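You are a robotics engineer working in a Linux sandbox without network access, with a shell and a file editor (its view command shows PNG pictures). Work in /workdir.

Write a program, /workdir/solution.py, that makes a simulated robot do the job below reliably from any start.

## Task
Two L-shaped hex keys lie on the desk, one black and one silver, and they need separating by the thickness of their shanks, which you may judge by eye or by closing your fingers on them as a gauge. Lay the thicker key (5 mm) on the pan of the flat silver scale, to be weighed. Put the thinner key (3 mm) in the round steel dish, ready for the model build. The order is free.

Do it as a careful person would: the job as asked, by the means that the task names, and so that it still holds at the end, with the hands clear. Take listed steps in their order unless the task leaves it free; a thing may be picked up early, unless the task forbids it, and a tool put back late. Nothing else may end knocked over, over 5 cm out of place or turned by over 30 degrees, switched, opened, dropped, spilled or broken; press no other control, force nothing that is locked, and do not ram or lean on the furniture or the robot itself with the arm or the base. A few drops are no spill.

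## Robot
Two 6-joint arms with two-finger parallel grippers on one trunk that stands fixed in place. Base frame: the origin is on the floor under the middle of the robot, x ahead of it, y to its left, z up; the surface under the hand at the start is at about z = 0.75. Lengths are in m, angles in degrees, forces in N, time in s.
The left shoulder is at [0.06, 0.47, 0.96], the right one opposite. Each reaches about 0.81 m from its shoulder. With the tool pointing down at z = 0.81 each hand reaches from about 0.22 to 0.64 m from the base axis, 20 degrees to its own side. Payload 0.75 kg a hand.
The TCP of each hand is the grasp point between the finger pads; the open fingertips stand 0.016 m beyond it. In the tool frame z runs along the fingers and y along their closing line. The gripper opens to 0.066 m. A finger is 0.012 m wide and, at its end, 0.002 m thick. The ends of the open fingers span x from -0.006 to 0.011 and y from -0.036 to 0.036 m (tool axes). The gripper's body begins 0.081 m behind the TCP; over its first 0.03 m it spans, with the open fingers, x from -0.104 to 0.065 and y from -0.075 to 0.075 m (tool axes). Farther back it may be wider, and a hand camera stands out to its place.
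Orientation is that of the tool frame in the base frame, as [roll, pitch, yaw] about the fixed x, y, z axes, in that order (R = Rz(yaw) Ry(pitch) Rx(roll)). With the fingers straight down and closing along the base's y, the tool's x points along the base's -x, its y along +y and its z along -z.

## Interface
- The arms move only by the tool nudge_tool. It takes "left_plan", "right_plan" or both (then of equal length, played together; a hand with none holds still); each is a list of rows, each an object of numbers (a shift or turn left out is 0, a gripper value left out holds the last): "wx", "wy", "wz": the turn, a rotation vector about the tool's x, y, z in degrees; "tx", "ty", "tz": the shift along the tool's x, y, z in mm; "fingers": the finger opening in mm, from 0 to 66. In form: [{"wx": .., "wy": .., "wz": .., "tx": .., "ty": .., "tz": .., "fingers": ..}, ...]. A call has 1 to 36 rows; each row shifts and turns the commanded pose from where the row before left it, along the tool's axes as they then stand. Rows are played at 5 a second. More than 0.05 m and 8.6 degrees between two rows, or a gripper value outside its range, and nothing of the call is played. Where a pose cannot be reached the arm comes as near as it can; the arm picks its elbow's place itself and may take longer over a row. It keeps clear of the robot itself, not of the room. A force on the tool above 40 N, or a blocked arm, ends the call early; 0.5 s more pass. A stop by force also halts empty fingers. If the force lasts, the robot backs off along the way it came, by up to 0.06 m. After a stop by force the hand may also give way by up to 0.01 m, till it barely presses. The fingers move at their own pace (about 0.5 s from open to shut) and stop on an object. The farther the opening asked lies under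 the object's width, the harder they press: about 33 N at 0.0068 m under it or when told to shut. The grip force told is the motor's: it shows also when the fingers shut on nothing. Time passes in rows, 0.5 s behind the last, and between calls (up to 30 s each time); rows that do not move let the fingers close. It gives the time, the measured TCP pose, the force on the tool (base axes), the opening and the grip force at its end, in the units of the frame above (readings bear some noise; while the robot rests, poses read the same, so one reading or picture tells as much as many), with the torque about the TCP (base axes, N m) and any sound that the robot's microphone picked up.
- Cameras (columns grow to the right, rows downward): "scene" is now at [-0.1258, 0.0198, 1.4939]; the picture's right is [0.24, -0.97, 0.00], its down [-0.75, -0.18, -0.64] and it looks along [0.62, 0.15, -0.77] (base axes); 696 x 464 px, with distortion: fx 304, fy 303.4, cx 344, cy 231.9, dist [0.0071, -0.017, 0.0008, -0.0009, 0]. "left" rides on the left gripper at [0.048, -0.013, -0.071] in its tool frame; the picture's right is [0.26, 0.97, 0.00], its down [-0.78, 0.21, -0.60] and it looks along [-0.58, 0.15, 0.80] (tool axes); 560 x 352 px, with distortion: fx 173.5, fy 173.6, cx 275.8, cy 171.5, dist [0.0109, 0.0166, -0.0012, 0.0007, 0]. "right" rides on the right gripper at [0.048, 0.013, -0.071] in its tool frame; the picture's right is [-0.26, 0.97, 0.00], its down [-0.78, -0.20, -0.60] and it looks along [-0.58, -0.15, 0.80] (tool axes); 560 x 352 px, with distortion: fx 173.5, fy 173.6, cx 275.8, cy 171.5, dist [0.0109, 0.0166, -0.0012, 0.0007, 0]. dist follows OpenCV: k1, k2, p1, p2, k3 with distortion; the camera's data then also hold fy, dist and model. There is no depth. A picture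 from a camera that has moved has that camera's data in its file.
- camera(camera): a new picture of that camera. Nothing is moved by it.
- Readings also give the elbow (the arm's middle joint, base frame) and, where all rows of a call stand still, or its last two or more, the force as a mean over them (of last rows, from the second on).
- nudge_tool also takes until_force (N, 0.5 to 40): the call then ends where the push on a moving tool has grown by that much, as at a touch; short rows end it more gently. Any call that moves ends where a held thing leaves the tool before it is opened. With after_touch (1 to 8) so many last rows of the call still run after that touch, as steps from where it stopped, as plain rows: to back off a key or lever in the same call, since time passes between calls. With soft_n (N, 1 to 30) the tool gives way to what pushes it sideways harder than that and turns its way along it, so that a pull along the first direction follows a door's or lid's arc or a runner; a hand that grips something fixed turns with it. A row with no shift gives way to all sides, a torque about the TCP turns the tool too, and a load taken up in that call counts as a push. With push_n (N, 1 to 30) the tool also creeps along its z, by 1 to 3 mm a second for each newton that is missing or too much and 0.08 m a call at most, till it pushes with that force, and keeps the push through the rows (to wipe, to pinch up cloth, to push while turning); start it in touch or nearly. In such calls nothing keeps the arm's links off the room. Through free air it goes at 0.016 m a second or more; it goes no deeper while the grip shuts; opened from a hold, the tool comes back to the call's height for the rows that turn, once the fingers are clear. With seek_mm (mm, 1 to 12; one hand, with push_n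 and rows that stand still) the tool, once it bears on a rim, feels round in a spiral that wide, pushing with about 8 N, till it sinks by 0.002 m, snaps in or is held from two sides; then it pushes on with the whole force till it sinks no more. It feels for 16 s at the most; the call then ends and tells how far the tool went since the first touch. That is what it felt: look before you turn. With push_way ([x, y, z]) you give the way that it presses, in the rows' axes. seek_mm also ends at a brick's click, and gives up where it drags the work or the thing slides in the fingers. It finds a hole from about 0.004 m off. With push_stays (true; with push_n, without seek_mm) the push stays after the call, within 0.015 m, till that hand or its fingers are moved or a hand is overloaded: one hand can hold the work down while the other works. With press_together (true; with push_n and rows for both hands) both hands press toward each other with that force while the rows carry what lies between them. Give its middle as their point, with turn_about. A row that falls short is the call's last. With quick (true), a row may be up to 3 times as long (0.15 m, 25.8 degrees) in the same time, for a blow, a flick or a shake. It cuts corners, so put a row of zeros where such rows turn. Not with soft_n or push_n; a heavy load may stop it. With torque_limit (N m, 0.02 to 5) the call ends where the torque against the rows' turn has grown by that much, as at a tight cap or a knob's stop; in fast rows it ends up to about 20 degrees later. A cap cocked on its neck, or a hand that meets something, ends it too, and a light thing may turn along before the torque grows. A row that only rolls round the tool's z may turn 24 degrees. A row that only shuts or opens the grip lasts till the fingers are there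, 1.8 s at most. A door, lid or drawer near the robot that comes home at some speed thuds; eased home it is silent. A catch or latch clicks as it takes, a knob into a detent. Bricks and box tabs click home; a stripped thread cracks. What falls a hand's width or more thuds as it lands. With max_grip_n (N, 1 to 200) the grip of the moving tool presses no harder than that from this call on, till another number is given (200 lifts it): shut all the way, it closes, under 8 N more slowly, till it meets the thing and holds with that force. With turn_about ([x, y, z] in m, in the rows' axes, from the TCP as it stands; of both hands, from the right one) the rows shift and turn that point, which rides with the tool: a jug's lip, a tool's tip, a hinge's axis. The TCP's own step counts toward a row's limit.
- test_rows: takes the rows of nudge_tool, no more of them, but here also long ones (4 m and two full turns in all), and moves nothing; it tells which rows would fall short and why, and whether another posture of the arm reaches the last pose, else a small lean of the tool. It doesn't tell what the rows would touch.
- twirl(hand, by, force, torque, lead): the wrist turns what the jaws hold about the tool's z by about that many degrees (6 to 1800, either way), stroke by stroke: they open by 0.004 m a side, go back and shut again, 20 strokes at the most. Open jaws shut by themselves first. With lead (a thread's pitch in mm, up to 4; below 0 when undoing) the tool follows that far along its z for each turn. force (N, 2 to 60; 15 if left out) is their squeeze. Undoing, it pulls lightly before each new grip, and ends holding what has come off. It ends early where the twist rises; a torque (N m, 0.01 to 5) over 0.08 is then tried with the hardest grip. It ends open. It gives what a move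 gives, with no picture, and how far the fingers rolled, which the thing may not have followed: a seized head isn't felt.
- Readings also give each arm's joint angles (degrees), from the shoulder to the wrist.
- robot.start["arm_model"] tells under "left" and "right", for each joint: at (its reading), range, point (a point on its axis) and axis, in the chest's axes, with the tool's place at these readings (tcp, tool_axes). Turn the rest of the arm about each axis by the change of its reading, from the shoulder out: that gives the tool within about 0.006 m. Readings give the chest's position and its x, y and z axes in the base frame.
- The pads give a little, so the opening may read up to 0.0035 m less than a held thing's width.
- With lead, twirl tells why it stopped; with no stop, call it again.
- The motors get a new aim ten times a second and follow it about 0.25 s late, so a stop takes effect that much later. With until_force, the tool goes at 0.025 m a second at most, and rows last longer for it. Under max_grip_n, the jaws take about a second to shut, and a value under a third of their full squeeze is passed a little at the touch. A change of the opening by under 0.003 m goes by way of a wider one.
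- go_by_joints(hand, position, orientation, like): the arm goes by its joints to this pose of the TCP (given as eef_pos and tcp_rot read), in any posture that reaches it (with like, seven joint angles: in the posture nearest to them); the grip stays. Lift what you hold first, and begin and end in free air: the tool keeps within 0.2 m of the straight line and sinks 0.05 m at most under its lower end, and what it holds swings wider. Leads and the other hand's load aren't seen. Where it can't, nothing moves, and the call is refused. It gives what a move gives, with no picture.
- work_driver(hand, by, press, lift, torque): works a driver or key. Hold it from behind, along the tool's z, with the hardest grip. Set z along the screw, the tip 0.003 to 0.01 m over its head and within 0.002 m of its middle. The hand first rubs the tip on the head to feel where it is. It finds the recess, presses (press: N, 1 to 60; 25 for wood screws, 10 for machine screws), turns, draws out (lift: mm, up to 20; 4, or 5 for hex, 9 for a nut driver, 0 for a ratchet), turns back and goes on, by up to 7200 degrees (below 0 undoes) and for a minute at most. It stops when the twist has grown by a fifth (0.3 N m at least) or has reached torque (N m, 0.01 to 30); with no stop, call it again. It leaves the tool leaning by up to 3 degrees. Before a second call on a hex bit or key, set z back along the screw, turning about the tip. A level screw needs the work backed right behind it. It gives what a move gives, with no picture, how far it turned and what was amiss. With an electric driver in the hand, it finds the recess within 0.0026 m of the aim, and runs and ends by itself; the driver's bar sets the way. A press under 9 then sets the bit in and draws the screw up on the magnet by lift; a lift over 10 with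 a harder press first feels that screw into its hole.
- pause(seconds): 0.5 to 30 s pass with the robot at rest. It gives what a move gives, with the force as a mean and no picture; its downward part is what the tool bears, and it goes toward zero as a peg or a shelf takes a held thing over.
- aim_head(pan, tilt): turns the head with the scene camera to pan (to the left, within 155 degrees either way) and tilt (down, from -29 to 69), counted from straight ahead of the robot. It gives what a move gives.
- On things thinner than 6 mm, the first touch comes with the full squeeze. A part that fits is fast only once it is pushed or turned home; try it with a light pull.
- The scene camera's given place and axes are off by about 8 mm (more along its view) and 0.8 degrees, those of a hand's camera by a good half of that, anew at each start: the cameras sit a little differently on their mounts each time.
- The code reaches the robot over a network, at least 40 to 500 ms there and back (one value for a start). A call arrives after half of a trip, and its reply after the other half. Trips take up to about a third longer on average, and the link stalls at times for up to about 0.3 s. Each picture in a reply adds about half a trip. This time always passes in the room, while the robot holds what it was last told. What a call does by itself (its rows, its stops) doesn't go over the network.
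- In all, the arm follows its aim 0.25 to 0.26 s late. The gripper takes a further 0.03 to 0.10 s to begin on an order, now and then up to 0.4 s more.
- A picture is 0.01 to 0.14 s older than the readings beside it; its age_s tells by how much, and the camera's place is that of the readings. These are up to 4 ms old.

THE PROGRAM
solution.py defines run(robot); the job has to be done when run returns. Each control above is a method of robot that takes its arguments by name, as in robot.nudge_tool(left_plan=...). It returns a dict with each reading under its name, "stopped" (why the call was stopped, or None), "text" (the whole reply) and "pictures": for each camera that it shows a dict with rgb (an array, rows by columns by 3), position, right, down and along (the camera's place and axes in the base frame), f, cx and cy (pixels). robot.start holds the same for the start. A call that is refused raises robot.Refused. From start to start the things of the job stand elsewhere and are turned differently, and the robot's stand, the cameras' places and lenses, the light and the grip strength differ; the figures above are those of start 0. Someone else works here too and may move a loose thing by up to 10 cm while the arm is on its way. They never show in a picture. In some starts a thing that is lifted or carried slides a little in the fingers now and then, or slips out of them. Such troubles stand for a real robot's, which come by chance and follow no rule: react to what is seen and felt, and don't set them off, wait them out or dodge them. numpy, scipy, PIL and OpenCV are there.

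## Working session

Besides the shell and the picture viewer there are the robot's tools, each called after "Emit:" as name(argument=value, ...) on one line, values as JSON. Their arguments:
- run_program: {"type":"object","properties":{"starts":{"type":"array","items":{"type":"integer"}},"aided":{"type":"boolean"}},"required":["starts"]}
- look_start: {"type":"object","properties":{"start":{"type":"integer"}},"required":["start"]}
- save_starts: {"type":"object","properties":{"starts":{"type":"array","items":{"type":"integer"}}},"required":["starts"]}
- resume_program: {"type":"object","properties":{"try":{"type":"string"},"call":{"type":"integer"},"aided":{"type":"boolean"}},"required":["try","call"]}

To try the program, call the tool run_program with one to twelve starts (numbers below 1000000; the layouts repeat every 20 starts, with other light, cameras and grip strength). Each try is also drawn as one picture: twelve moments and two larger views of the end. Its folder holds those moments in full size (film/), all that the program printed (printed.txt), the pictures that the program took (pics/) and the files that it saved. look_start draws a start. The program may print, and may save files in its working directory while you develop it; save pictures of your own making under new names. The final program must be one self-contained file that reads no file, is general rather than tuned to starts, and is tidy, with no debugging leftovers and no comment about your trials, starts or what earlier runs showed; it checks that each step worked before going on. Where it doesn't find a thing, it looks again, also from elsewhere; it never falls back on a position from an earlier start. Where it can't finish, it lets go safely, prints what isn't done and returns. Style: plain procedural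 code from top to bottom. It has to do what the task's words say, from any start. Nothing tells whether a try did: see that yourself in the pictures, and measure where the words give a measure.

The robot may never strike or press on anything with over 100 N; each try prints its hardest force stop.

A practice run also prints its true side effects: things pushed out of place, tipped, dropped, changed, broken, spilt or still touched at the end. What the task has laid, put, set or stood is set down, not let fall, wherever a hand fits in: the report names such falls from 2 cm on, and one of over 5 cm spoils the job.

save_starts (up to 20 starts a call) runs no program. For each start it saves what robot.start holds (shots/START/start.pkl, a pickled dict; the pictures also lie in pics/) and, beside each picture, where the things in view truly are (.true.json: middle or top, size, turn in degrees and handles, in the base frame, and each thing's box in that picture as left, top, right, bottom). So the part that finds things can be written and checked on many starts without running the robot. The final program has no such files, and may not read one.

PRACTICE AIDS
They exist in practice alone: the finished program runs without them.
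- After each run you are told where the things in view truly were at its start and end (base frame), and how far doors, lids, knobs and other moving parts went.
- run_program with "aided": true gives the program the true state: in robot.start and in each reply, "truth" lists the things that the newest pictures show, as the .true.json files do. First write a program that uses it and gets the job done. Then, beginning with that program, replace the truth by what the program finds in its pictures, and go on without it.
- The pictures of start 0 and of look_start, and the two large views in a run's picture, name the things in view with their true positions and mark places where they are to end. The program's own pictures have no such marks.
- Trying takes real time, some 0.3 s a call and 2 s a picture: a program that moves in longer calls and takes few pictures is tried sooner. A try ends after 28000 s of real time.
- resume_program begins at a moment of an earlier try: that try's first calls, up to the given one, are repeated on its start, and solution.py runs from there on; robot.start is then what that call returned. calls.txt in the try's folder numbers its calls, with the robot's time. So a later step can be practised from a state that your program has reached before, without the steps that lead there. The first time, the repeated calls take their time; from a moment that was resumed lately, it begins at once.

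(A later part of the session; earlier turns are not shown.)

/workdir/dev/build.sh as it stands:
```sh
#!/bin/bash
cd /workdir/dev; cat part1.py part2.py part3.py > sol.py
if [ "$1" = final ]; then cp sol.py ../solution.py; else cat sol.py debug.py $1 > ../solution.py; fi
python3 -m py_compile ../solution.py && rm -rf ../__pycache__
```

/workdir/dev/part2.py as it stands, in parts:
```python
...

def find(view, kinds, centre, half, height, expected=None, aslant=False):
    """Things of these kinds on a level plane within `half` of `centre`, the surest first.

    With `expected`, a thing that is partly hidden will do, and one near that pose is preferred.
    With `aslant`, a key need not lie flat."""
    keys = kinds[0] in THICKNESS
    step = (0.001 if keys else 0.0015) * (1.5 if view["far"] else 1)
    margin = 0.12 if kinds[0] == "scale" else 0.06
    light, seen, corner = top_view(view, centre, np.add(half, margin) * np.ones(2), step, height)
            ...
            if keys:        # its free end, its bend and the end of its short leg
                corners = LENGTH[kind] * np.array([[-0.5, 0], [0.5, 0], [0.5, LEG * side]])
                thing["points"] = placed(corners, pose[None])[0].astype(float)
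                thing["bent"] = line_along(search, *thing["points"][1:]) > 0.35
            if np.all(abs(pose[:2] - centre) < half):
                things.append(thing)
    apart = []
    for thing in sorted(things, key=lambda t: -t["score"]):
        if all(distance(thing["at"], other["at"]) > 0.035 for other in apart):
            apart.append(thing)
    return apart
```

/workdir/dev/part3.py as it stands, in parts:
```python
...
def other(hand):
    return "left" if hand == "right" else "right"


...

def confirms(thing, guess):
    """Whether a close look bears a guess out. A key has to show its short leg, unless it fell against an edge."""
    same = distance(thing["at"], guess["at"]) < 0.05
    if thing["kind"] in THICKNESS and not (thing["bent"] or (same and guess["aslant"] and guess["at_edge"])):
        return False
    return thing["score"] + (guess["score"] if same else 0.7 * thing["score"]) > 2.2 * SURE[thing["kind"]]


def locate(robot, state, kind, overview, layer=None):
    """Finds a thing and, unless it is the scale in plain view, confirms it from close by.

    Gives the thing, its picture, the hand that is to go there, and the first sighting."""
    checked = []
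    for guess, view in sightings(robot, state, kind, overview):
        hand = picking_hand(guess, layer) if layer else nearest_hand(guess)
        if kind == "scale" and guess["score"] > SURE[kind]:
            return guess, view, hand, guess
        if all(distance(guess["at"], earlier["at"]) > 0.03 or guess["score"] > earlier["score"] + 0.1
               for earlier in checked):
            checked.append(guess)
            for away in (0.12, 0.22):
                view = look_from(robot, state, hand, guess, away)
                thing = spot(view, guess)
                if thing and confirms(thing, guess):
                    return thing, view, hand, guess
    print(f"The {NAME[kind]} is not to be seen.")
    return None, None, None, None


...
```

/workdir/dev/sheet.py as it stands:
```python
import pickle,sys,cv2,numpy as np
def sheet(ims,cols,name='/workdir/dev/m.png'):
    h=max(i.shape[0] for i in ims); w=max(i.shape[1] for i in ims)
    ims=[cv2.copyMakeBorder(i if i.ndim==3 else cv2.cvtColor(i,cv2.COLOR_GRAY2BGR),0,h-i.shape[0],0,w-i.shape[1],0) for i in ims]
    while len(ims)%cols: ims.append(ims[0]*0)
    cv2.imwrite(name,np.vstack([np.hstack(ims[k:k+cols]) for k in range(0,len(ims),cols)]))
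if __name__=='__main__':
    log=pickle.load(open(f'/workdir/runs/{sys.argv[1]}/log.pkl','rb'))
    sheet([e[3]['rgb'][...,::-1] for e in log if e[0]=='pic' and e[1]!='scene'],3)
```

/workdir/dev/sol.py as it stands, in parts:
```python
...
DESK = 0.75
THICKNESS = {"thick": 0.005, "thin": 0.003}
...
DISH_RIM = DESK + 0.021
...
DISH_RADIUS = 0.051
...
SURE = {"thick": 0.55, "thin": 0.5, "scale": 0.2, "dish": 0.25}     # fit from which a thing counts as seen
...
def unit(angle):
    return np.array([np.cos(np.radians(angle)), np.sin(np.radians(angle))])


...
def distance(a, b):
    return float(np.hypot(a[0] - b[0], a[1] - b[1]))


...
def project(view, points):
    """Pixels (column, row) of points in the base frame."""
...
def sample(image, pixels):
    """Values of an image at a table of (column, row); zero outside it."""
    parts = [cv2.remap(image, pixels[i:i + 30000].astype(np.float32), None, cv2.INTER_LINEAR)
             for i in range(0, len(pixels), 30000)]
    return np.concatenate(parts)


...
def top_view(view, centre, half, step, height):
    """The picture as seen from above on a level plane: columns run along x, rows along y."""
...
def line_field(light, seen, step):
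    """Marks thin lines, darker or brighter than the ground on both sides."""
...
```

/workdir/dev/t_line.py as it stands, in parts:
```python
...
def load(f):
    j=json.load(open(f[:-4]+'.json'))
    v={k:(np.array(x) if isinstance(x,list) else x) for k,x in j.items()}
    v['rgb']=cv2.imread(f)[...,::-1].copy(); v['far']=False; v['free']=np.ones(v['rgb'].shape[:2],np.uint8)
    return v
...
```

View /workdir/dev/m.png

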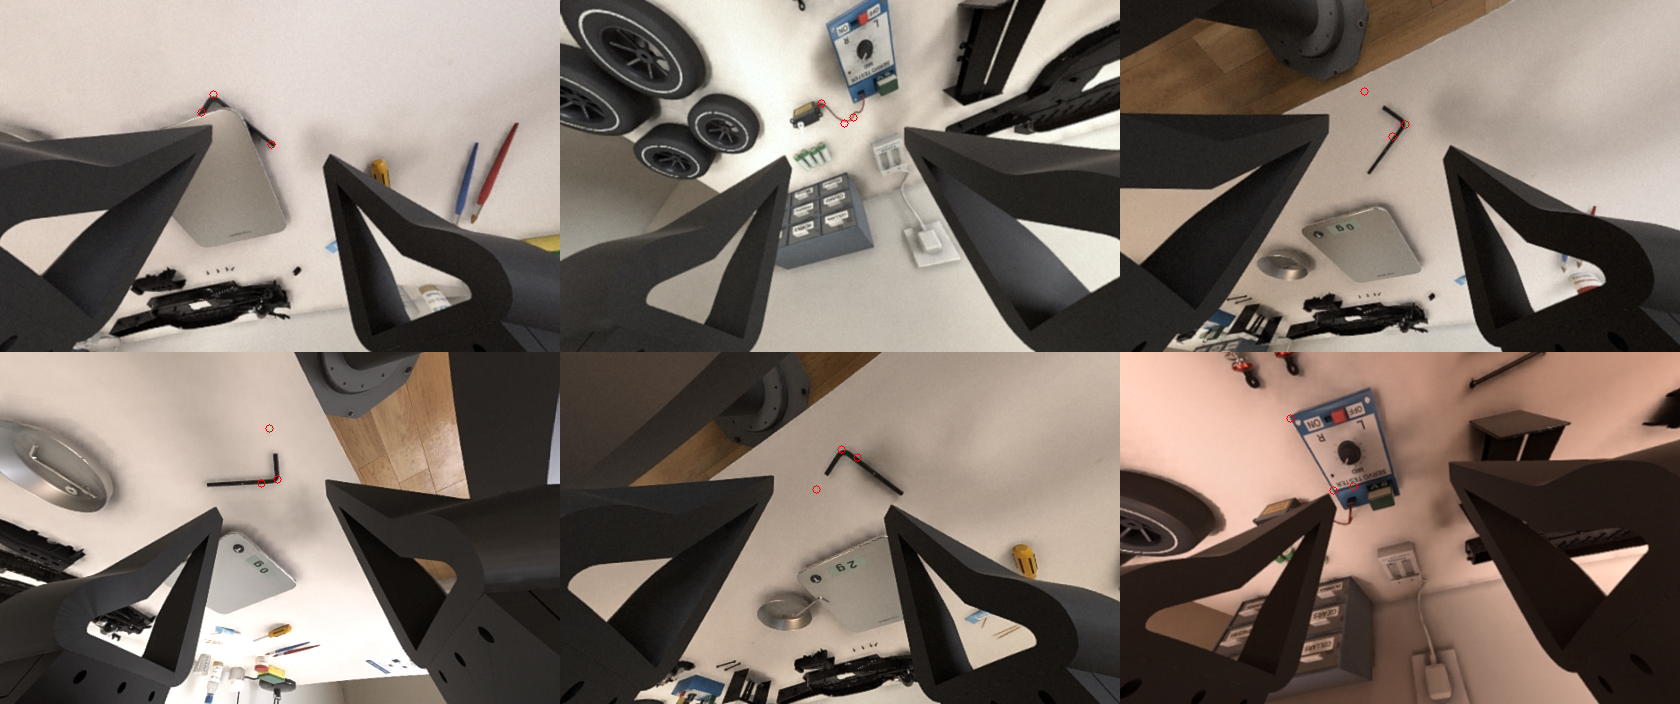

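```bash
cd /workdir/dev; python3 - <<'E'
s=open('part3.py').read()
old=s[s.index('def confirms('):s.index('def locate(')]
new='''def confirms(thing, guess):
    """Whether a close look bears a guess out. A key has to show its short leg, unless it fell against an edge."""
    same = distance(thing["at"], guess["at"]) < 0.05
    fallen = same and guess["aslant"] and guess["at_edge"]
    if thing["kind"] in THICKNESS and not (thing["bent"] or fallen):
        return False
    needed = (2.0 if fallen and thing["bent"] else 2.2) * SURE[thing["kind"]]
    return thing["score"] + (guess["score"] if same else 0.7 * thing["score"]) > needed


'''
s=s.replace(old,new)
open('part3.py','w').write(s)
s=open('part2.py').read()
s=s.replace('''        if all(distance(thing["at"], other["at"]) > 0.035 for other in apart):
            apart.append(thing)
''','''        if not any(overlap(thing, better) for better in apart):
            apart.append(thing)
''')
s=s.replace('''def find(view,''','''def overlap(a, b):
    """Whether two fits lie on the same thing: at the same place, or as keys with the same bend."""
    return distance(a["at"], b["at"]) < 0.035 or ("points" in a and distance(a["points"][1], b["points"][1]) < 0.012)


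def find(view,''')
open('part2.py','w').write(s)
E
./build.sh; python3 show.py 035_start2000 1 | head -12;  python3 show.py 035_start2004 1 | head -12; python3 show.py 035_start2007 1 | head -12; for r in 0 2 3 4 5 6 7 8 9; do python3 show.py 035_start200$r 0 | grep line | tr '\n' ' '; done
```

```text
  pic0 deliver head | scale 0.36 (606,121) -1
  pic0 deliver head | thick 0.83 (357,11) -29 ; thin 0.60 (493,-97) 5
  pic1 deliver left [351.5  21.7 870.5 -56.6] | thick 0.84 (353,10) -26 ; thin 0.63 (497,-92) 7
  pic2 line_up left [359.1   8.7 800.4 -26.3] | 
deliver thick False t=14.3
  pic3 deliver head | dish 0.34 (589,-248) -146
  pic4 deliver right [ 569.2 -260.1  889.7   22.2] | dish 0.49 (582,-247) -103
  pic4 deliver right [ 569.2 -260.1  889.7   22.2] | thick 0.85 (385,-87) -20 ; thin 0.56 (493,-98) 5
  pic5 deliver right [ 480.5 -108.7  871.9   40.6] | thin 0.74 (485,-102) 4 ; thick 0.63 (376,-87) -23
  pic6 line_up right [ 490.2 -100.4  803.5    3.8] | thin 0.74 (485,-103) 3
  pic7 line_up right [ 489.4 -102.5  766.5    3.3] | thin 0.66 (485,-103) 2
  touch 0.7: 752.6/4 751.1/5 750.7/8 750.7/11 F [-9.5, -7.7, 12.0] pose [ 488.8 -103.6  750.7    3.4    2.7   -0. ]
  pic0 deliver head | scale 0.42 (500,166) 0 ; scale 0.25 (302,131) -90
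  pic0 deliver head | thick 0.87 (310,252) -179 ; thin 0.72 (316,6) 51
  pic1 deliver left [297.1 263.9 872.1 -40.6] | thick 0.91 (305,248) 174 ; thin 0.37 (256,223) 75
  pic2 line_up left [301.4 248.2 803.6  -5.5] | 
deliver thick False t=14.0
  pic3 deliver head | dish 0.32 (471,2) 91
  pic4 deliver left [448.7  32.8 882.2 -48.2] | dish 0.44 (463,-6) -60
  pic4 deliver left [448.7  32.8 882.2 -48.2] | thick 0.84 (309,175) 170 ; thin 0.71 (315,5) 51
  pic5 deliver left [314.2  16.3 865.1 -61.1] | thin 0.79 (306,-3) 46 ; thick 0.47 (452,60) -6
  pic6 line_up left [ 313.1    4.5  796.1 -133.7] | thin 0.65 (303,-4) 47
  pic7 line_up left [ 305.5    0.5  767.3 -132.8] | thin 0.62 (302,-5) 47
  touch 3.2: 757.8/6 754.1/5 753.3/7 753.2/10 F [-6.2, 12.0, 12.0] pose [ 304.6    0.3  753.2 -132.9   -0.1   -0. ]
  pic0 deliver head | scale 0.34 (617,63) -1
  pic0 deliver head | thick 0.83 (399,-3) 150 ; thin 0.42 (241,270) 93
  pic1 deliver left [385.7  12.8 873.2 -54.1] | thick 0.85 (387,13) 150
  pic2 line_up left [381.6  15.4 804.2 -30.6] | 
deliver thick False t=14.3
  pic3 deliver head | dish 0.34 (565,-273) 38
  pic4 deliver right [ 552.2 -280.9  887.2   21. ] | dish 0.45 (537,-268) 152
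  pic4 deliver right [ 552.2 -280.9  887.2   21. ] | thick 0.80 (444,-90) 143 ; thick 0.47 (241,261) 93
  pic5 deliver head | thick 0.82 (443,-93) 143 ; thin 0.53 (405,-176) 40
  pic6 deliver head | thick 0.81 (445,-88) 143 ; thick 0.47 (264,321) 17
  pic7 deliver right [ 393.9 -187.   870.1   40.1] | thin 0.72 (385,-175) 42 ; thick 0.63 (416,-93) 146
  pic8 line_up right [ 390.1 -169.6  803.1   42.1] | thin 0.76 (386,-172) 42
  line 0.0370   line 0.0416   line 0.0569   line 0.0312   line 0.0472   line 0.0406   line 0.0349   line 0.0272   line 0.0459 
```

```bash
cd /workdir/dev; ./build.sh drop_thin.py
```

```text
(no output)
```

Emit:
run_program(starts=[2101,2102,2107])

```text
start 2101: the program ran to its end; ended at 3166 s after 1700 calls; force stops 0; side effects: none; picture: runs/036_start2101/film.png
truly, at the start (base frame, m): 5 mm black hex key middle [0.246, 0.159, 0.752], turned -133.0 degrees; parts scale pan top [0.508, 0.17, 0.768], turned -90.0 degrees; 3 mm silver hex key middle [0.392, -0.078, 0.751], turned 28.0 degrees; steel parts dish middle [0.494, -0.142, 0.76], turned -75.0 degrees; parts scale tare button middle [0.404, 0.115, 0.769], slid to -0.0 (shut 0.0, open 0.002); steel washer middle [0.484, -0.118, 0.755], turned -35.0 degrees; parts scale middle [0.49, 0.17, 0.759], turned -90.0 degrees; steel washer middle [0.506, -0.116, 0.755], turned -75.0 degrees; hub carrier middle [0.518, -0.364, 0.766], turned -70.0 degrees; drive shaft middle [0.578, -0.29, 0.753], turned -94.0 degrees; small screwdriver middle [0.585, 0.414, 0.758], turned 7.0 degrees; drive shaft middle [0.6, -0.29, 0.753], turned -84.0 degrees; hub carrier middle [0.517, -0.411, 0.766], turned -120.0 degrees; thread lock tube middle [0.679, 0.338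, 0.756], turned 39.0 degrees; gearbox cover middle [0.688, -0.082, 0.761], turned 176.0 degrees; model shock absorber middle [0.517, -0.465, 0.757], turned -90.0 degrees
truly, at the end (base frame, m): 5 mm black hex key middle [0.246, 0.159, 0.752], turned -133.0 degrees; parts scale pan top [0.508, 0.17, 0.768], turned -90.0 degrees; 3 mm silver hex key middle [0.492, -0.143, 0.755], turned 162.0 degrees; steel parts dish middle [0.493, -0.145, 0.76], turned -75.0 degrees; steel washer middle [0.484, -0.12, 0.755], turned -35.0 degrees; steel washer middle [0.505, -0.118, 0.755], turned -75.0 degrees; drive shaft middle [0.578, -0.29, 0.753], turned -94.0 degrees; drive shaft middle [0.6, -0.29, 0.753], turned -84.0 degrees; wheel nut middle [0.515, -0.365, 0.78], turned -70.0 degrees; hub carrier middle [0.518, -0.364, 0.766], turned -70.0 degrees; gearbox cover middle [0.688, -0.082, 0.761], turned 176.0 degrees; wheel nut middle [0.515, -0.41, 0.78], turned -120.0 degrees; model rear wing middle [0.69, -0.3, 0.781], turned -6.0 degrees; hub carrier middle [0.517, -0.411, 0.766], turned -120.0 degrees; parts scale tare button middle [0.404, 0.115, 0.769], slid to -0.0 (shut 0.0, open 0.002); tester switch middle [0.59, -0.44, 0.78], slid to 0.0 (shut 0.0, open 0.01)
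truly, parts that move: parts scale tare button slides from 0 (shut) to 2 (open) mm: -0 at the start, -0 to -0 on the way, -0 at the end; shock absorber rod slides from 0 (shut) to 11 (open) mm: -0 at the start, -0 to -0 on the way, -0 at the end; tester knob turns from 0 (shut) to 135 (open) degrees: 45 at the start, 45 to 45 on the way, 45 at the end; tester switch slides from 0 (shut) to 10 (open) mm: 0 at the start, 0 to 0 on the way, 0 at the end; servo arm turns from -70 (shut) to 70 (open) degrees: 20 at the start, 20 to 20 on the way, 20 at the end; top desk cabinet drawer slides from 0 (shut) to 315 (open) mm: 0 at the start, 0 to 0 on the way, 0 at the end
Holding the thin key; the fingers read 2.1 mm.
HARNESS drop 0 at [ 442. -139.] out -2 heading 61 t=56.7
Holding the thin key; the fingers read 2.1 mm.
HARNESS recovered in 1 goes t=150.5
The thin key is not to be seen.
The thin key is not to be seen.
The thin key is not to be seen.
The thin key is not to be seen.
The thin key is not to be seen.
The thin key is not to be seen.
The thin key is not to be seen.
The thin key is not to be seen.
HARNESS recovered in 5 goes t=1142.4
The thin key is not to be seen.
The thin key is not to be seen.
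The thin key is not to be seen.
The thin key is not to be seen.
HARNESS recovered in 1 goes t=1794.5
The thin key is not to be seen.
The thin key is not to be seen.
The thin key is not to be seen.
The thin key is not to be seen.
The thin key is not to be seen.
The thin key is not to be seen.
HARNESS recovered in 1 goes t=2485.6
The thin key is not to be seen.
The thin key is not to be seen.
The thin key is not to be seen.
The thin key is not to be seen.
HARNESS recovered in 1 goes t=3165.3

start 2102: the program ran to its end; ended at 1374 s after 877 calls; force stops 0; side effects: none; picture: runs/036_start2102/film.png
truly, at the start (base frame, m): 5 mm black hex key middle [0.336, 0.236, 0.752], turned 123.0 degrees; parts scale pan top [0.558, 0.12, 0.768], turned -90.0 degrees; 3 mm silver hex key middle [0.384, -0.097, 0.751], turned 108.0 degrees; steel parts dish middle [0.526, -0.078, 0.76], turned 172.0 degrees; parts scale tare button middle [0.454, 0.065, 0.769], slid to -0.0 (shut 0.0, open 0.002); parts scale middle [0.54, 0.12, 0.759], turned -90.0 degrees
truly, at the end (base frame, m): 5 mm black hex key middle [0.336, 0.236, 0.752], turned 123.0 degrees; parts scale pan top [0.558, 0.12, 0.768], turned -90.0 degrees; 3 mm silver hex key middle [0.52, -0.116, 0.768], turned -94.0 degrees; steel parts dish middle [0.526, -0.078, 0.76], turned 172.0 degrees; hub carrier middle [0.568, -0.414, 0.766], turned -70.0 degrees; wheel nut middle [0.565, -0.46, 0.78], turned -120.0 degrees; hub carrier middle [0.567, -0.462, 0.766], turned -120.0 degrees; drive shaft middle [0.628, -0.34, 0.753], turned -94.0 degrees; drive shaft middle [0.65, -0.34, 0.753], turned -84.0 degrees; model shock absorber middle [0.567, -0.515, 0.757], turned -90.0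 degrees; shock absorber rod middle [0.592, -0.515, 0.757], slid to -0.0 (shut 0.0, open 0.011); tester knob middle [0.67, -0.495, 0.782], turned to 45.0 degrees (shut 0.0, open 135.0); model shock absorber middle [0.566, -0.55, 0.757], turned -90.0 degrees; model rear wing middle [0.74, -0.35, 0.781], turned -6.0 degrees; shock absorber rod middle [0.592, -0.55, 0.757], slid to -0.0 (shut 0.0, open 0.011); steel washer middle [0.552, -0.079, 0.755], turned -148.0 degrees
truly, parts that move: parts scale tare button slides from 0 (shut) to 2 (open) mm: -0 at the start, -0 to -0 on the way, -0 at the end; tester knob turns from 0 (shut) to 135 (open) degrees: 45 at the start, 45 to 45 on the way, 45 at the end; right suspension arm turns from 0 (shut) to 22 (open) degrees: -0 at the start, -0 to -0 on the way, -0 at the end; shock absorber rod slides from 0 (shut) to 11 (open) mm: -0 at the start, -0 to -0 on the way, -0 at the end; tester switch slides from 0 (shut) to 10 (open) mm: 0 at the start, 0 to 0 on the way, 0 at the end; top desk cabinet drawer slides from 0 (shut) to 315 (open) mm: 0 at the start, 0 to 0 on the way, 0 at the end; dial turns from 0 (shut) to 355 (open) degrees: 0 at the start, 0 to 0 on the way, 0 at the end
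Holding the thin key; the fingers read 2.3 mm.
HARNESS drop 0 at [ 510. -114.] out -11 heading -33 t=55.0
The thin key is not to be seen.
HARNESS recovered in 1 goes t=171.3
The thin key is not to be seen.
The thin key is not to be seen.
The thin key is not to be seen.
The thin key is not to be seen.
The thin key is not to be seen.
The thin key is not to be seen.
The thin key is not to be seen.
The thin key is not to be seen.
The thin key is not to be seen.
The thin key is not to be seen.
The thin key is not to be seen.
The thin key is not to be seen.
The thin key is not to be seen.
HARNESS stuck

start 2107: the program ran to its end; ended at 3123 s after 2024 calls; force stops 0; side effects: 3 mm silver hex key was let fall 3 cm into its place; picture: runs/036_start2107/film.png
truly, at the start (base frame, m): 5 mm black hex key middle [0.369, -0.01, 0.752], turned 150.0 degrees; parts scale pan top [0.608, 0.07, 0.768], turned -90.0 degrees; 3 mm silver hex key middle [0.391, -0.172, 0.751], turned -141.0 degrees; steel parts dish middle [0.54, -0.259, 0.76], turned -137.0 degrees; parts scale tare button middle [0.504, 0.015, 0.769], slid to -0.0 (shut 0.0, open 0.002); hub carrier middle [0.618, -0.464, 0.766], turned -70.0 degrees; drive shaft middle [0.678, -0.39, 0.753], turned -94.0 degrees; hub carrier middle [0.617, -0.512, 0.766], turned -120.0 degrees; drive shaft middle [0.7, -0.39, 0.753], turned -84.0 degrees; parts scale middle [0.59, 0.07, 0.759], turned -90.0 degrees
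truly, at the end (base frame, m): 5 mm black hex key middle [0.369, -0.01, 0.752], turned 150.0 degrees; parts scale pan top [0.608, 0.07, 0.768], turned -90.0 degrees; 3 mm silver hex key middle [0.546, -0.255, 0.755], turned -133.0 degrees; steel parts dish middle [0.54, -0.259, 0.76], turned -137.0 degrees; steel washer middle [0.559, -0.242, 0.755], turned -98.0 degrees; steel washer middle [0.568, -0.257, 0.755], turned -137.0 degrees; drive shaft middle [0.678, -0.39, 0.753], turned -94.0 degrees; wheel nut middle [0.615, -0.465, 0.78], turned -70.0 degrees; hub carrier middle [0.618, -0.464, 0.766], turned -70.0 degrees; wheel nut middle [0.615, -0.51, 0.78], turned -120.0 degrees; hub carrier middle [0.617, -0.512, 0.766], turned -120.0 degrees; parts scale tare button middle [0.504, 0.015, 0.769], slid to -0.0 (shut 0.0, open 0.002); gearbox cover middle [0.788, -0.182, 0.761], turned 176.0 degrees; model rear wing middle [0.79, -0.4, 0.781], turned -6.0 degrees; tester switch middle [0.69, -0.54, 0.78], slid to 0.0 (shut 0.0, open 0.01); model shock absorber middle [0.616, -0.565, 0.757], turned -90.0 degrees
truly, parts that move: parts scale tare button slides from 0 (shut) to 2 (open) mm: -0 at the start, -0 to -0 on the way, -0 at the end; tester knob turns from 0 (shut) to 135 (open) degrees: 45 at the start, 45 to 45 on the way, 45 at the end; tester switch slides from 0 (shut) to 10 (open) mm: 0 at the start, 0 to 0 on the way, 0 at the end; shock absorber rod slides from 0 (shut) to 11 (open) mm: -0 at the start, -0 to -0 on the way, -0 at the end; right suspension arm turns from 0 (shut) to 22 (open) degrees: -0 at the start, -0 to -0 on the way, -0 at the end; crown gear turns from 0 (shut) to 360 (open) degrees: -0 at the start, -0 to -0 on the way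, -0 at the end
Holding the thin key; the fingers read 1.9 mm.
HARNESS drop 0 at [ 503. -242.] out -1 heading 107 t=46.6
HARNESS recovered in 0 goes t=58.8
The thin key is not to be seen.
The thin key is not to be seen.
The thin key is not to be seen.
The thin key is not to be seen.
The thin key is not to be seen.
HARNESS recovered in 1 goes t=625.5
The thin key is not to be seen.
The thin key is not to be seen.
The thin key is not to be seen.
The thin key is not to be seen.
The thin key is not to be seen.
The thin key is not to be seen.
The thin key is not to be seen.
The thin key is not to be seen.
The thin key is not to be seen.
The thin key is not to be seen.
The thin key is not to be seen.
HARNESS recovered in 6 goes t=1761.3
The thin key is not to be seen.
The thin key is not to be seen.
The thin key is not to be seen.
HARNESS recovered in 0 goes t=2236.3
The thin key is not to be seen.
The thin key is not to be seen.
The thin key is not to be seen.
The thin key is not to be seen.
The thin key is not to be seen.
The thin key is not to be seen.
The thin key is not to be seen.
The thin key is not to be seen.
HARNESS recovered in 4 goes t=3122.7
```

```bash
cd /workdir/dev; python3 show.py 036_start2102 1 - 50 175 | cut -c1-170
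```

```text
  carry z 34 35 37 37 39 35 True w=2.3
deliver thin False t=55.0
  pic7 deliver head | dish 0.34 (530,-79) 106
  pic8 deliver right [ 503.7 -101.5  890.6   39.2] | dish 0.51 (532,-85) -140
  pic9 in_dish right [517.6 -92.4 820.8  39.3] | dish 0.48 (528,-83) -83
  line 0.0094
  pic10 in_dish right [521.3 -93.3 817.8 109. ] | dish 0.48 (529,-83) 150
  line 0.0055
  pic10 deliver right [521.3 -93.3 817.8 109. ] | thick 0.83 (350,248) 123 ; thick 0.55 (689,-466) -180
  pic11 deliver head | thick 0.86 (348,250) 124 ; thick 0.42 (617,521) -176
  pic12 deliver head | thick 0.81 (351,247) 124 ; thick 0.41 (655,517) 176
  pic13 deliver right [ 480.5 -135.5  949.3   38.2] | thick 0.45 (591,30) -176 ; thin 0.39 (475,50) -67
  pic14 deliver left [457.9  67.7 871.1 -45.3] | thin 0.41 (447,114) -91
  pic15 deliver left [439.   86.  968.8 -45.4] | thin 0.37 (452,114) -92 ; thin 0.18 (588,-84) -66
  pic16 deliver right [ 607.9 -347.4  866.    12.2] | thin 0.51 (630,-345) 90 ; thick 0.40 (691,-469) -178
  pic17 deliver right [ 584.6 -351.8  973.4   12.6] | thin 0.50 (633,-352) 90 ; thin 0.38 (706,-480) -2
  pic18 deliver left [646.3 382.9 865.2  -8. ] | thin 0.57 (613,516) -175 ; thick 0.53 (629,484) -176
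  pic19 deliver left [617.6 389.5 961.   -8.1] | thick 0.46 (607,518) -178 ; thin 0.46 (684,374) -175
  pic20 deliver left [587.2 513.2 872.2   4.8] | thin 0.45 (600,515) -178 ; thin 0.35 (614,482) 175
  pic21 deliver left [568.8 515.  969.6   4.8] | thin 0.43 (600,519) -178 ; thick 0.42 (686,377) 5
  pic22 deliver left [317.8 128.3 970.  -53.1] | thick 0.61 (363,240) 122
  pic23 deliver left [462.1 131.1 949.1 -40.4] | thick 0.35 (442,101) -94 ; thick 0.30 (437,64) 90
  pic24 deliver left [312.8 328.4 959.2 -29. ] | thick 0.88 (356,247) 121 ; thin 0.39 (261,246) -92
  pic25 deliver left [253.8 254.7 876.  -48.1] | thick 0.71 (356,235) 122
  pic26 deliver left [244.6 263.3 978.1 -48.1] | thick 0.72 (362,238) 122
  pic27 deliver left [468.9 325.4 944.9 -19.7] | thin 0.50 (621,483) 2
  pic28 deliver left [601.8 480.1 862.2   1. ] | thin 0.42 (615,481) -4 ; thin 0.38 (602,514) 2
  pic29 deliver left [583.1 480.5 953.9   1.1] | thin 0.57 (669,374) 5 ; thin 0.42 (614,485) -4
  pic30 deliver right [ 318.3 -128.1  950.8   52.6] | thick 0.35 (509,41) -174
  pic31 deliver right [ 462.2 -132.1  948.6   40.2] | thick 0.45 (578,30) -180 ; thin 0.35 (433,69) 93
  pic32 deliver right [ 312.4 -329.2  956.3   29. ] | thin 0.40 (264,-261) -86 ; thin 0.24 (253,-373) 94
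  pic33 deliver right [ 256.4 -268.7  876.    45.5] | thin 0.33 (262,-209) 96 ; thin 0.31 (183,-228) -86
  pic34 deliver right [ 246.6 -278.8  975.4   45.5] | thin 0.27 (215,-354) -86 ; thin 0.19 (266,-174) -86
  pic35 deliver right [ 467.9 -325.7  942.3   19.7] | thin 0.49 (662,-342) 101
deliver thin False t=161.8
  pic36 deliver head | dish 0.35 (529,-80) 52
  pic37 deliver right [ 501.6 -103.1  879.3   39.4] | dish 0.52 (533,-83) -135
  pic38 in_dish right [516.7 -93.3 811.3  39.4] | dish 0.49 (530,-82) -15
  line 0.0131
deliver thin True t=171.3
```

```bash
cd /workdir/dev; python3 - <<'E'
import pickle,cv2,numpy as np
from sol import *
log=pickle.load(open('../runs/036_start2102/log.pkl','rb'))
V=[e[3] for e in log if e[0]=='out' and e[1] in('head_picture','hand_picture')]
ims=[]
for n in (7,8,9,10,13,38):
    v=V[n]; p=project(v,np.array([[0.525,-0.09,0.765]]))[0].astype(int)
    r={7:35,8:70,13:55}.get(n,110)
    im=cv2.copyMakeBorder(v['rgb'],r,r,r,r,cv2.BORDER_CONSTANT)[p[1]:p[1]+2*r,p[0]:p[0]+2*r]
    ims.append(cv2.resize(im[...,::-1],(480,480),interpolation=cv2.INTER_CUBIC))
cv2.imwrite('m.png',np.vstack([np.hstack(ims[:3]),np.hstack(ims[3:])]))
E
```

```text
(no output)
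```

View /workdir/dev/m.png

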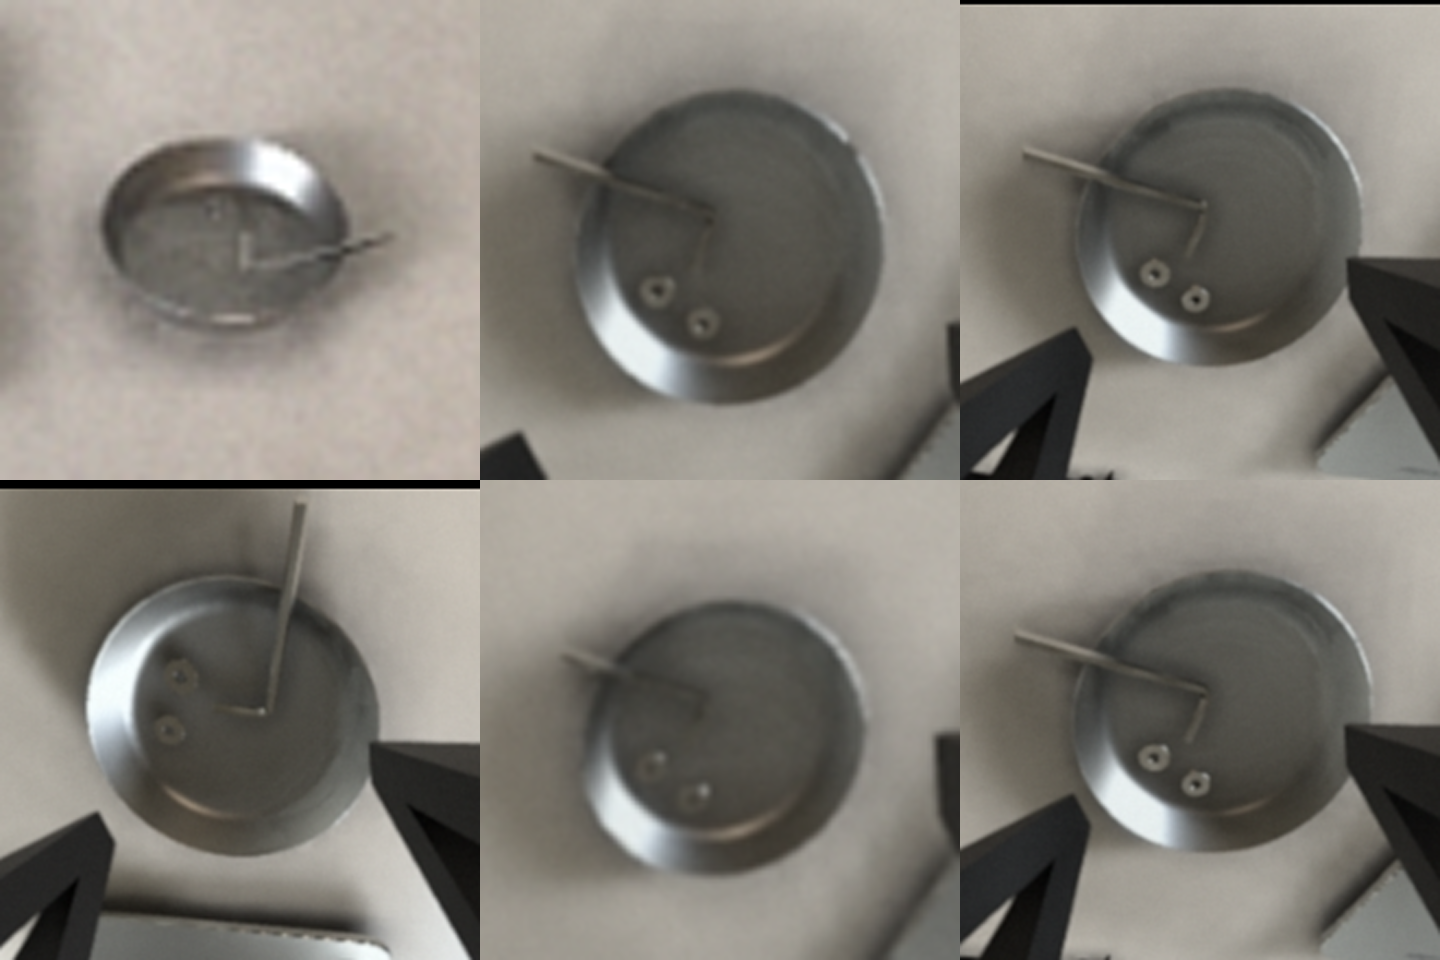

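```bash
cd /workdir/dev; cat > t_prop.py <<'E'
import pickle,cv2,numpy as np,sys
from sol import *
log=pickle.load(open('../runs/036_start2102/log.pkl','rb'))
V=[e[3] for e in log if e[0]=='out' and e[1] in('head_picture','hand_picture')][:40]
pickle.dump([V[n] for n in (7,8,9,10,13,38)],open('prop0.pkl','wb'))
ims=[]
for n in (8,9,10,38):
    v=V[n]; at=np.array([0.529,-0.083])
    r=find(v,('thin',),at,0.07,DESK+0.016,aslant=True)
    print(n,[(round(t['score'],2),(t['at']*1000).round(),round(t['yaw']),t['bent']) for t in r[:3]])
    light,seen,c=top_view(v,at,(0.1,0.1),0.001,DESK+0.016)
    f=line_field(light,seen,0.001)
    l=np.clip((light-4)/1.7,0,1)*255
    ims.append(np.vstack([cv2.resize(l.astype(np.uint8),(360,360)),cv2.resize((np.clip(f[...,2],0,1)*255).astype(np.uint8),(360,360))]))
cv2.imwrite('m.png',np.hstack(ims))
E
python3 t_prop.py
```

```text
8 []
9 [(0.34, array([ 515., -121.]), 99, True)]
10 []
38 [(0.35, array([ 516., -119.]), 99, True)]
```

View /workdir/dev/m.png

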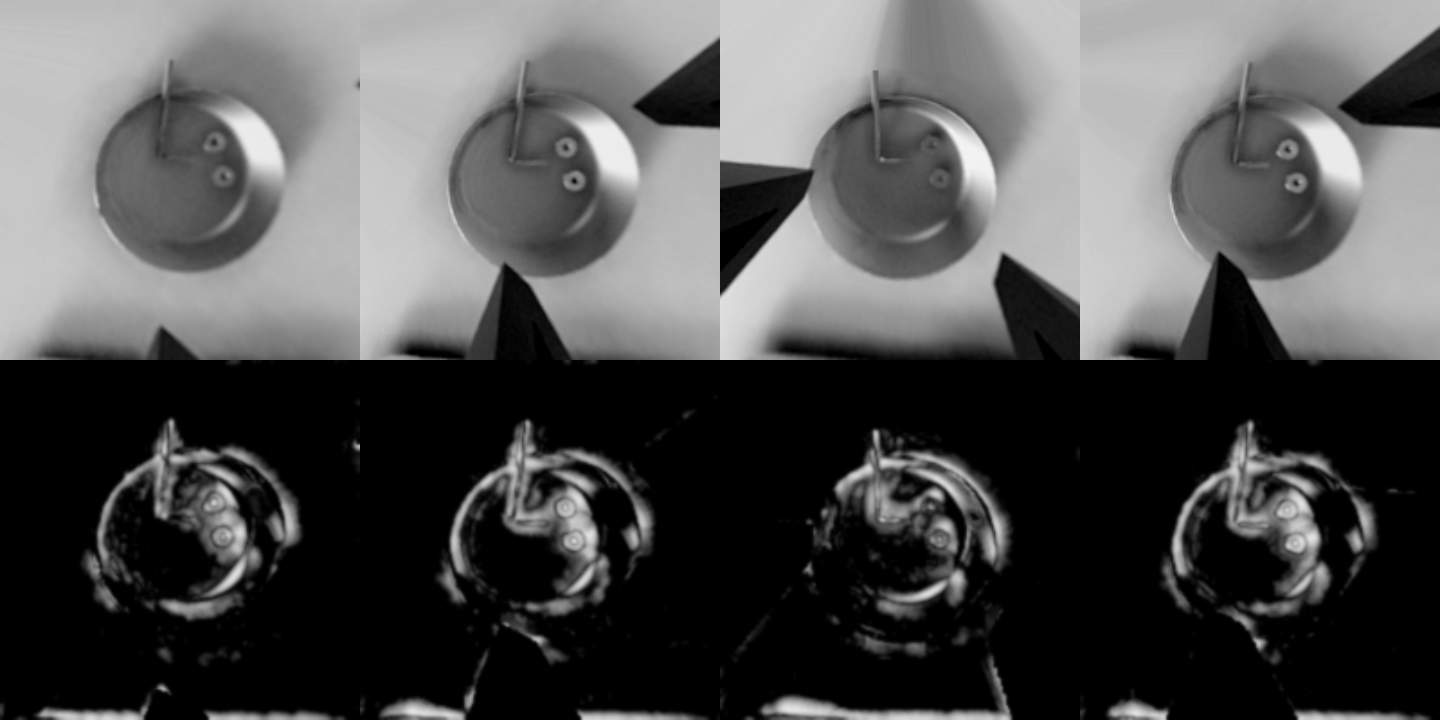

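```bash
cd /workdir/dev; cat > t_rimdata.py <<'E'
import pickle,glob,os,sys,numpy as np
# close looks of dishes: (name, view, dish)
out=[]
for d in sorted(glob.glob('../runs/034_start*')):
    for t,a,tu,v,dish in pickle.load(open(d+'/shots.pkl','rb')):
        if a<0.1: out.append((f"{d[8:]} {t} {a} {tu}",v,dish))
for d in sorted(glob.glob('../runs/03[56]_start*')):
    log=pickle.load(open(d+'/log.pkl','rb')); n=-1; k=0
    for e in log:
        if e[0]=='out' and e[1] in('head_picture','hand_picture'): v=e[3]; n+=1
        if e[0]=='out' and e[1]=='line_in_dish':
            k+=1
            if k<=8: out.append((f"{d[8:]} {n}",v,e[2][0]))
    del log
pickle.dump(out,open('rim.pkl','wb')); print(len(out))
E
python3 t_rimdata.py
cat > t_rim.py <<'E'
import pickle,sys
from sol import *
def rim_scores(view,dish):
    light, seen, _ = top_view(view, dish["at"], (0.12, 0.12), 0.001, DISH_RIM)
    light = cv2.GaussianBlur(light, (0, 0), 0.7)
    sides = [light - cv2.warpAffine(light, cv2.getRotationMatrix2D((120, 120), t, 1), light.shape[::-1], borderMode=cv2.BORDER_REPLICATE) for t in (-5, 5)]
    ridge = abs(np.median([*sides, 0 * light], axis=0)) * cv2.erode(seen, np.ones((9, 9), np.uint8))
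    angle, skew = np.array(list(itertools.product(range(360), range(-48, 49, 3)))).T
    start, way = 120 + 1000 * DISH_RADIUS * unit(angle).T, unit(angle + skew).T
    steps=np.arange(-20,61,1.0)
    lines = sample(ridge, start[:, None] + steps[:, None] * way[:, None])
    inner=np.median(lines[:,2:18],axis=1); outer=np.median(lines[:,23:32],axis=1)
    sc=np.sqrt(inner*outer); b=np.argmax(sc)
    return ridge,sc[b],inner[b],outer[b],outer.max(),angle[b],skew[b],lines[b]
if __name__=='__main__':
    R=[]
    for name,v,dish in pickle.load(open('rim.pkl','rb')):
        r=rim_scores(v,dish); R.append((r[1],name,r))
    R.sort(key=lambda x:-x[0])
    for s,name,r in R[:16]: print(name,np.round(r[1:7],3))
    print('outer max',sorted([(round(float(r[4]),3),n) for s,n,r in R if '2102' not in n])[-5:])
    cv2.imwrite('m.png',np.vstack([np.hstack([np.clip(r[0]*1500,0,255).astype(np.uint8) for s,n,r in R[i:i+6]]) for i in (0,6)]))
E
python3 t_rim.py
```

```text
66
036_start2102 9 [1.09e-01 1.22e-01 9.70e-02 9.80e-02 2.57e+02 2.70e+01]
036_start2102 38 [9.90e-02 1.21e-01 8.10e-02 8.50e-02 2.57e+02 2.70e+01]
036_start2102 10 [8.90e-02 8.50e-02 9.40e-02 9.90e-02 2.55e+02 1.50e+01]
034_start1003 full 0.05 70 [2.40e-02 1.50e-02 3.80e-02 3.80e-02 2.48e+02 4.80e+01]
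035_start2004 16 [2.2e-02 1.1e-02 4.7e-02 5.7e-02 8.0e+01 2.4e+01]
034_start1013 empty 0.05 70 [ 2.00e-02  1.80e-02  2.10e-02  2.30e-02  2.89e+02 -6.00e+00]
034_start1030 full 0.03 0 [1.90e-02 1.00e-02 3.80e-02 3.80e-02 1.93e+02 4.80e+01]
035_start2001 33 [1.90e-02 2.10e-02 1.70e-02 3.90e-02 3.38e+02 3.90e+01]
035_start2008 14 [ 1.9e-02  8.0e-03  4.2e-02  7.6e-02  8.2e+01 -4.8e+01]
034_start1003 empty 0.05 70 [1.80e-02 1.10e-02 3.10e-02 3.10e-02 2.47e+02 4.80e+01]
034_start1036 empty 0.05 0 [ 1.7e-02  1.5e-02  2.1e-02  2.4e-02  2.1e+01 -2.4e+01]
034_start1019 empty 0.05 0 [ 1.7e-02  1.9e-02  1.6e-02  2.0e-02  6.6e+01 -2.7e+01]
034_start1019 full 0.05 0 [1.7e-02 1.6e-02 1.7e-02 1.7e-02 4.3e+01 2.1e+01]
034_start1036 full 0.05 0 [ 1.6e-02  1.2e-02  2.3e-02  2.5e-02  3.6e+01 -3.3e+01]
034_start1030 empty 0.05 0 [1.60e-02 6.00e-03 4.10e-02 4.60e-02 1.97e+02 3.90e+01]
034_start1030 empty 0.03 0 [1.60e-02 6.00e-03 4.50e-02 4.50e-02 1.94e+02 4.80e+01]
outer max [(0.045, '034_start1030 empty 0.03 0'), (0.046, '034_start1030 empty 0.05 0'), (0.054, '034_start1030 empty 0.05 70'), (0.057, '035_start2004 16'), (0.076, '035_start2008 14')]
```

View /workdir/dev/m.png

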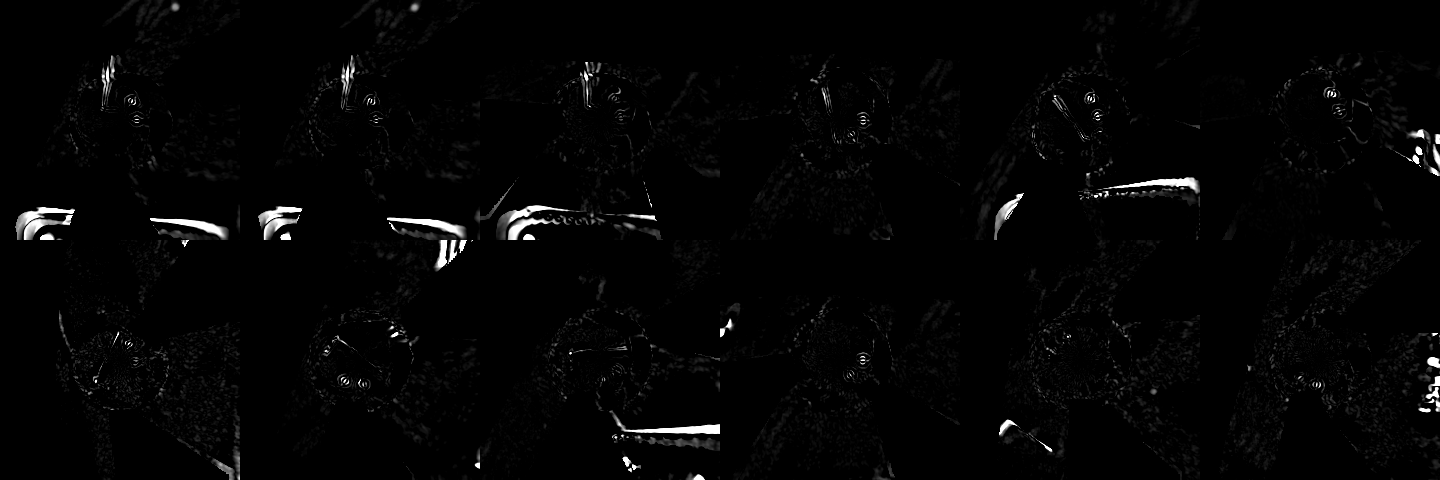

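```bash
cd /workdir/dev; cat > t_rimdata2.py <<'E'
import pickle,glob,os,sys,numpy as np
out=[]
for d in sorted(glob.glob('../runs/03[3456]_start*')+glob.glob('../runs/019_start1019')+glob.glob('../runs/015_*')):
    log=pickle.load(open(d+'/log.pkl','rb')); n=-1; k=0
    for e in log:
        if e[0]=='out' and e[1] in('head_picture','hand_picture'): v=e[3]; n+=1; s=e[4]; who=e[2][0] if e[1]=='hand_picture' else None
        if e[0]=='out' and e[1]=='find' and e[2][0]==('dish',) and who and e[3] and s['meas'][who][2]>0.86 and e[3][0]['score']>0.3:
            k+=1
            if k<=4: out.append((f"{d[8:]} {n}",v,e[3][0]))
    del log
pickle.dump(out,open('rim12.pkl','wb')); print(len(out))
E
python3 t_rimdata2.py; sed -e "s/'rim.pkl'/'rim12.pkl'/; s/print(name,np.round(r\[1:7\],3))/print(name,*np.round(r[1:7],3))/" t_rim.py > t_rim12.py; python3 t_rim12.py
```

```text
107
015_start83 8 0.179 0.473 0.068 0.085 182.0 3.0
015_start83 10 0.176 0.459 0.067 0.073 182.0 6.0
015_start84 10 0.115 0.145 0.091 0.098 93.0 15.0
015_start84 12 0.102 0.137 0.077 0.084 93.0 18.0
036_start2102 37 0.084 0.097 0.072 0.092 258.0 36.0
036_start2102 8 0.077 0.083 0.071 0.091 258.0 21.0
019_start1019 13 0.069 0.129 0.037 0.041 197.0 21.0
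033_start1038 13 0.045 0.039 0.052 0.074 316.0 -39.0
035_start2001 40 0.035 0.121 0.01 0.023 337.0 24.0
015_start82 8 0.032 0.07 0.015 0.026 107.0 -3.0
015_start82 10 0.031 0.077 0.012 0.026 108.0 18.0
033_start1038 6 0.028 0.027 0.029 0.072 312.0 18.0
033_start1090 7 0.027 0.012 0.059 0.059 195.0 39.0
035_start2001 32 0.026 0.115 0.006 0.017 336.0 21.0
034_start1030 9 0.025 0.012 0.05 0.067 199.0 36.0
033_start1110 6 0.023 0.009 0.06 0.065 196.0 36.0
outer max [(0.078, '033_start1130 4'), (0.084, '015_start84 12'), (0.085, '015_start83 8'), (0.091, '033_start1130 15'), (0.098, '015_start84 10')]
```

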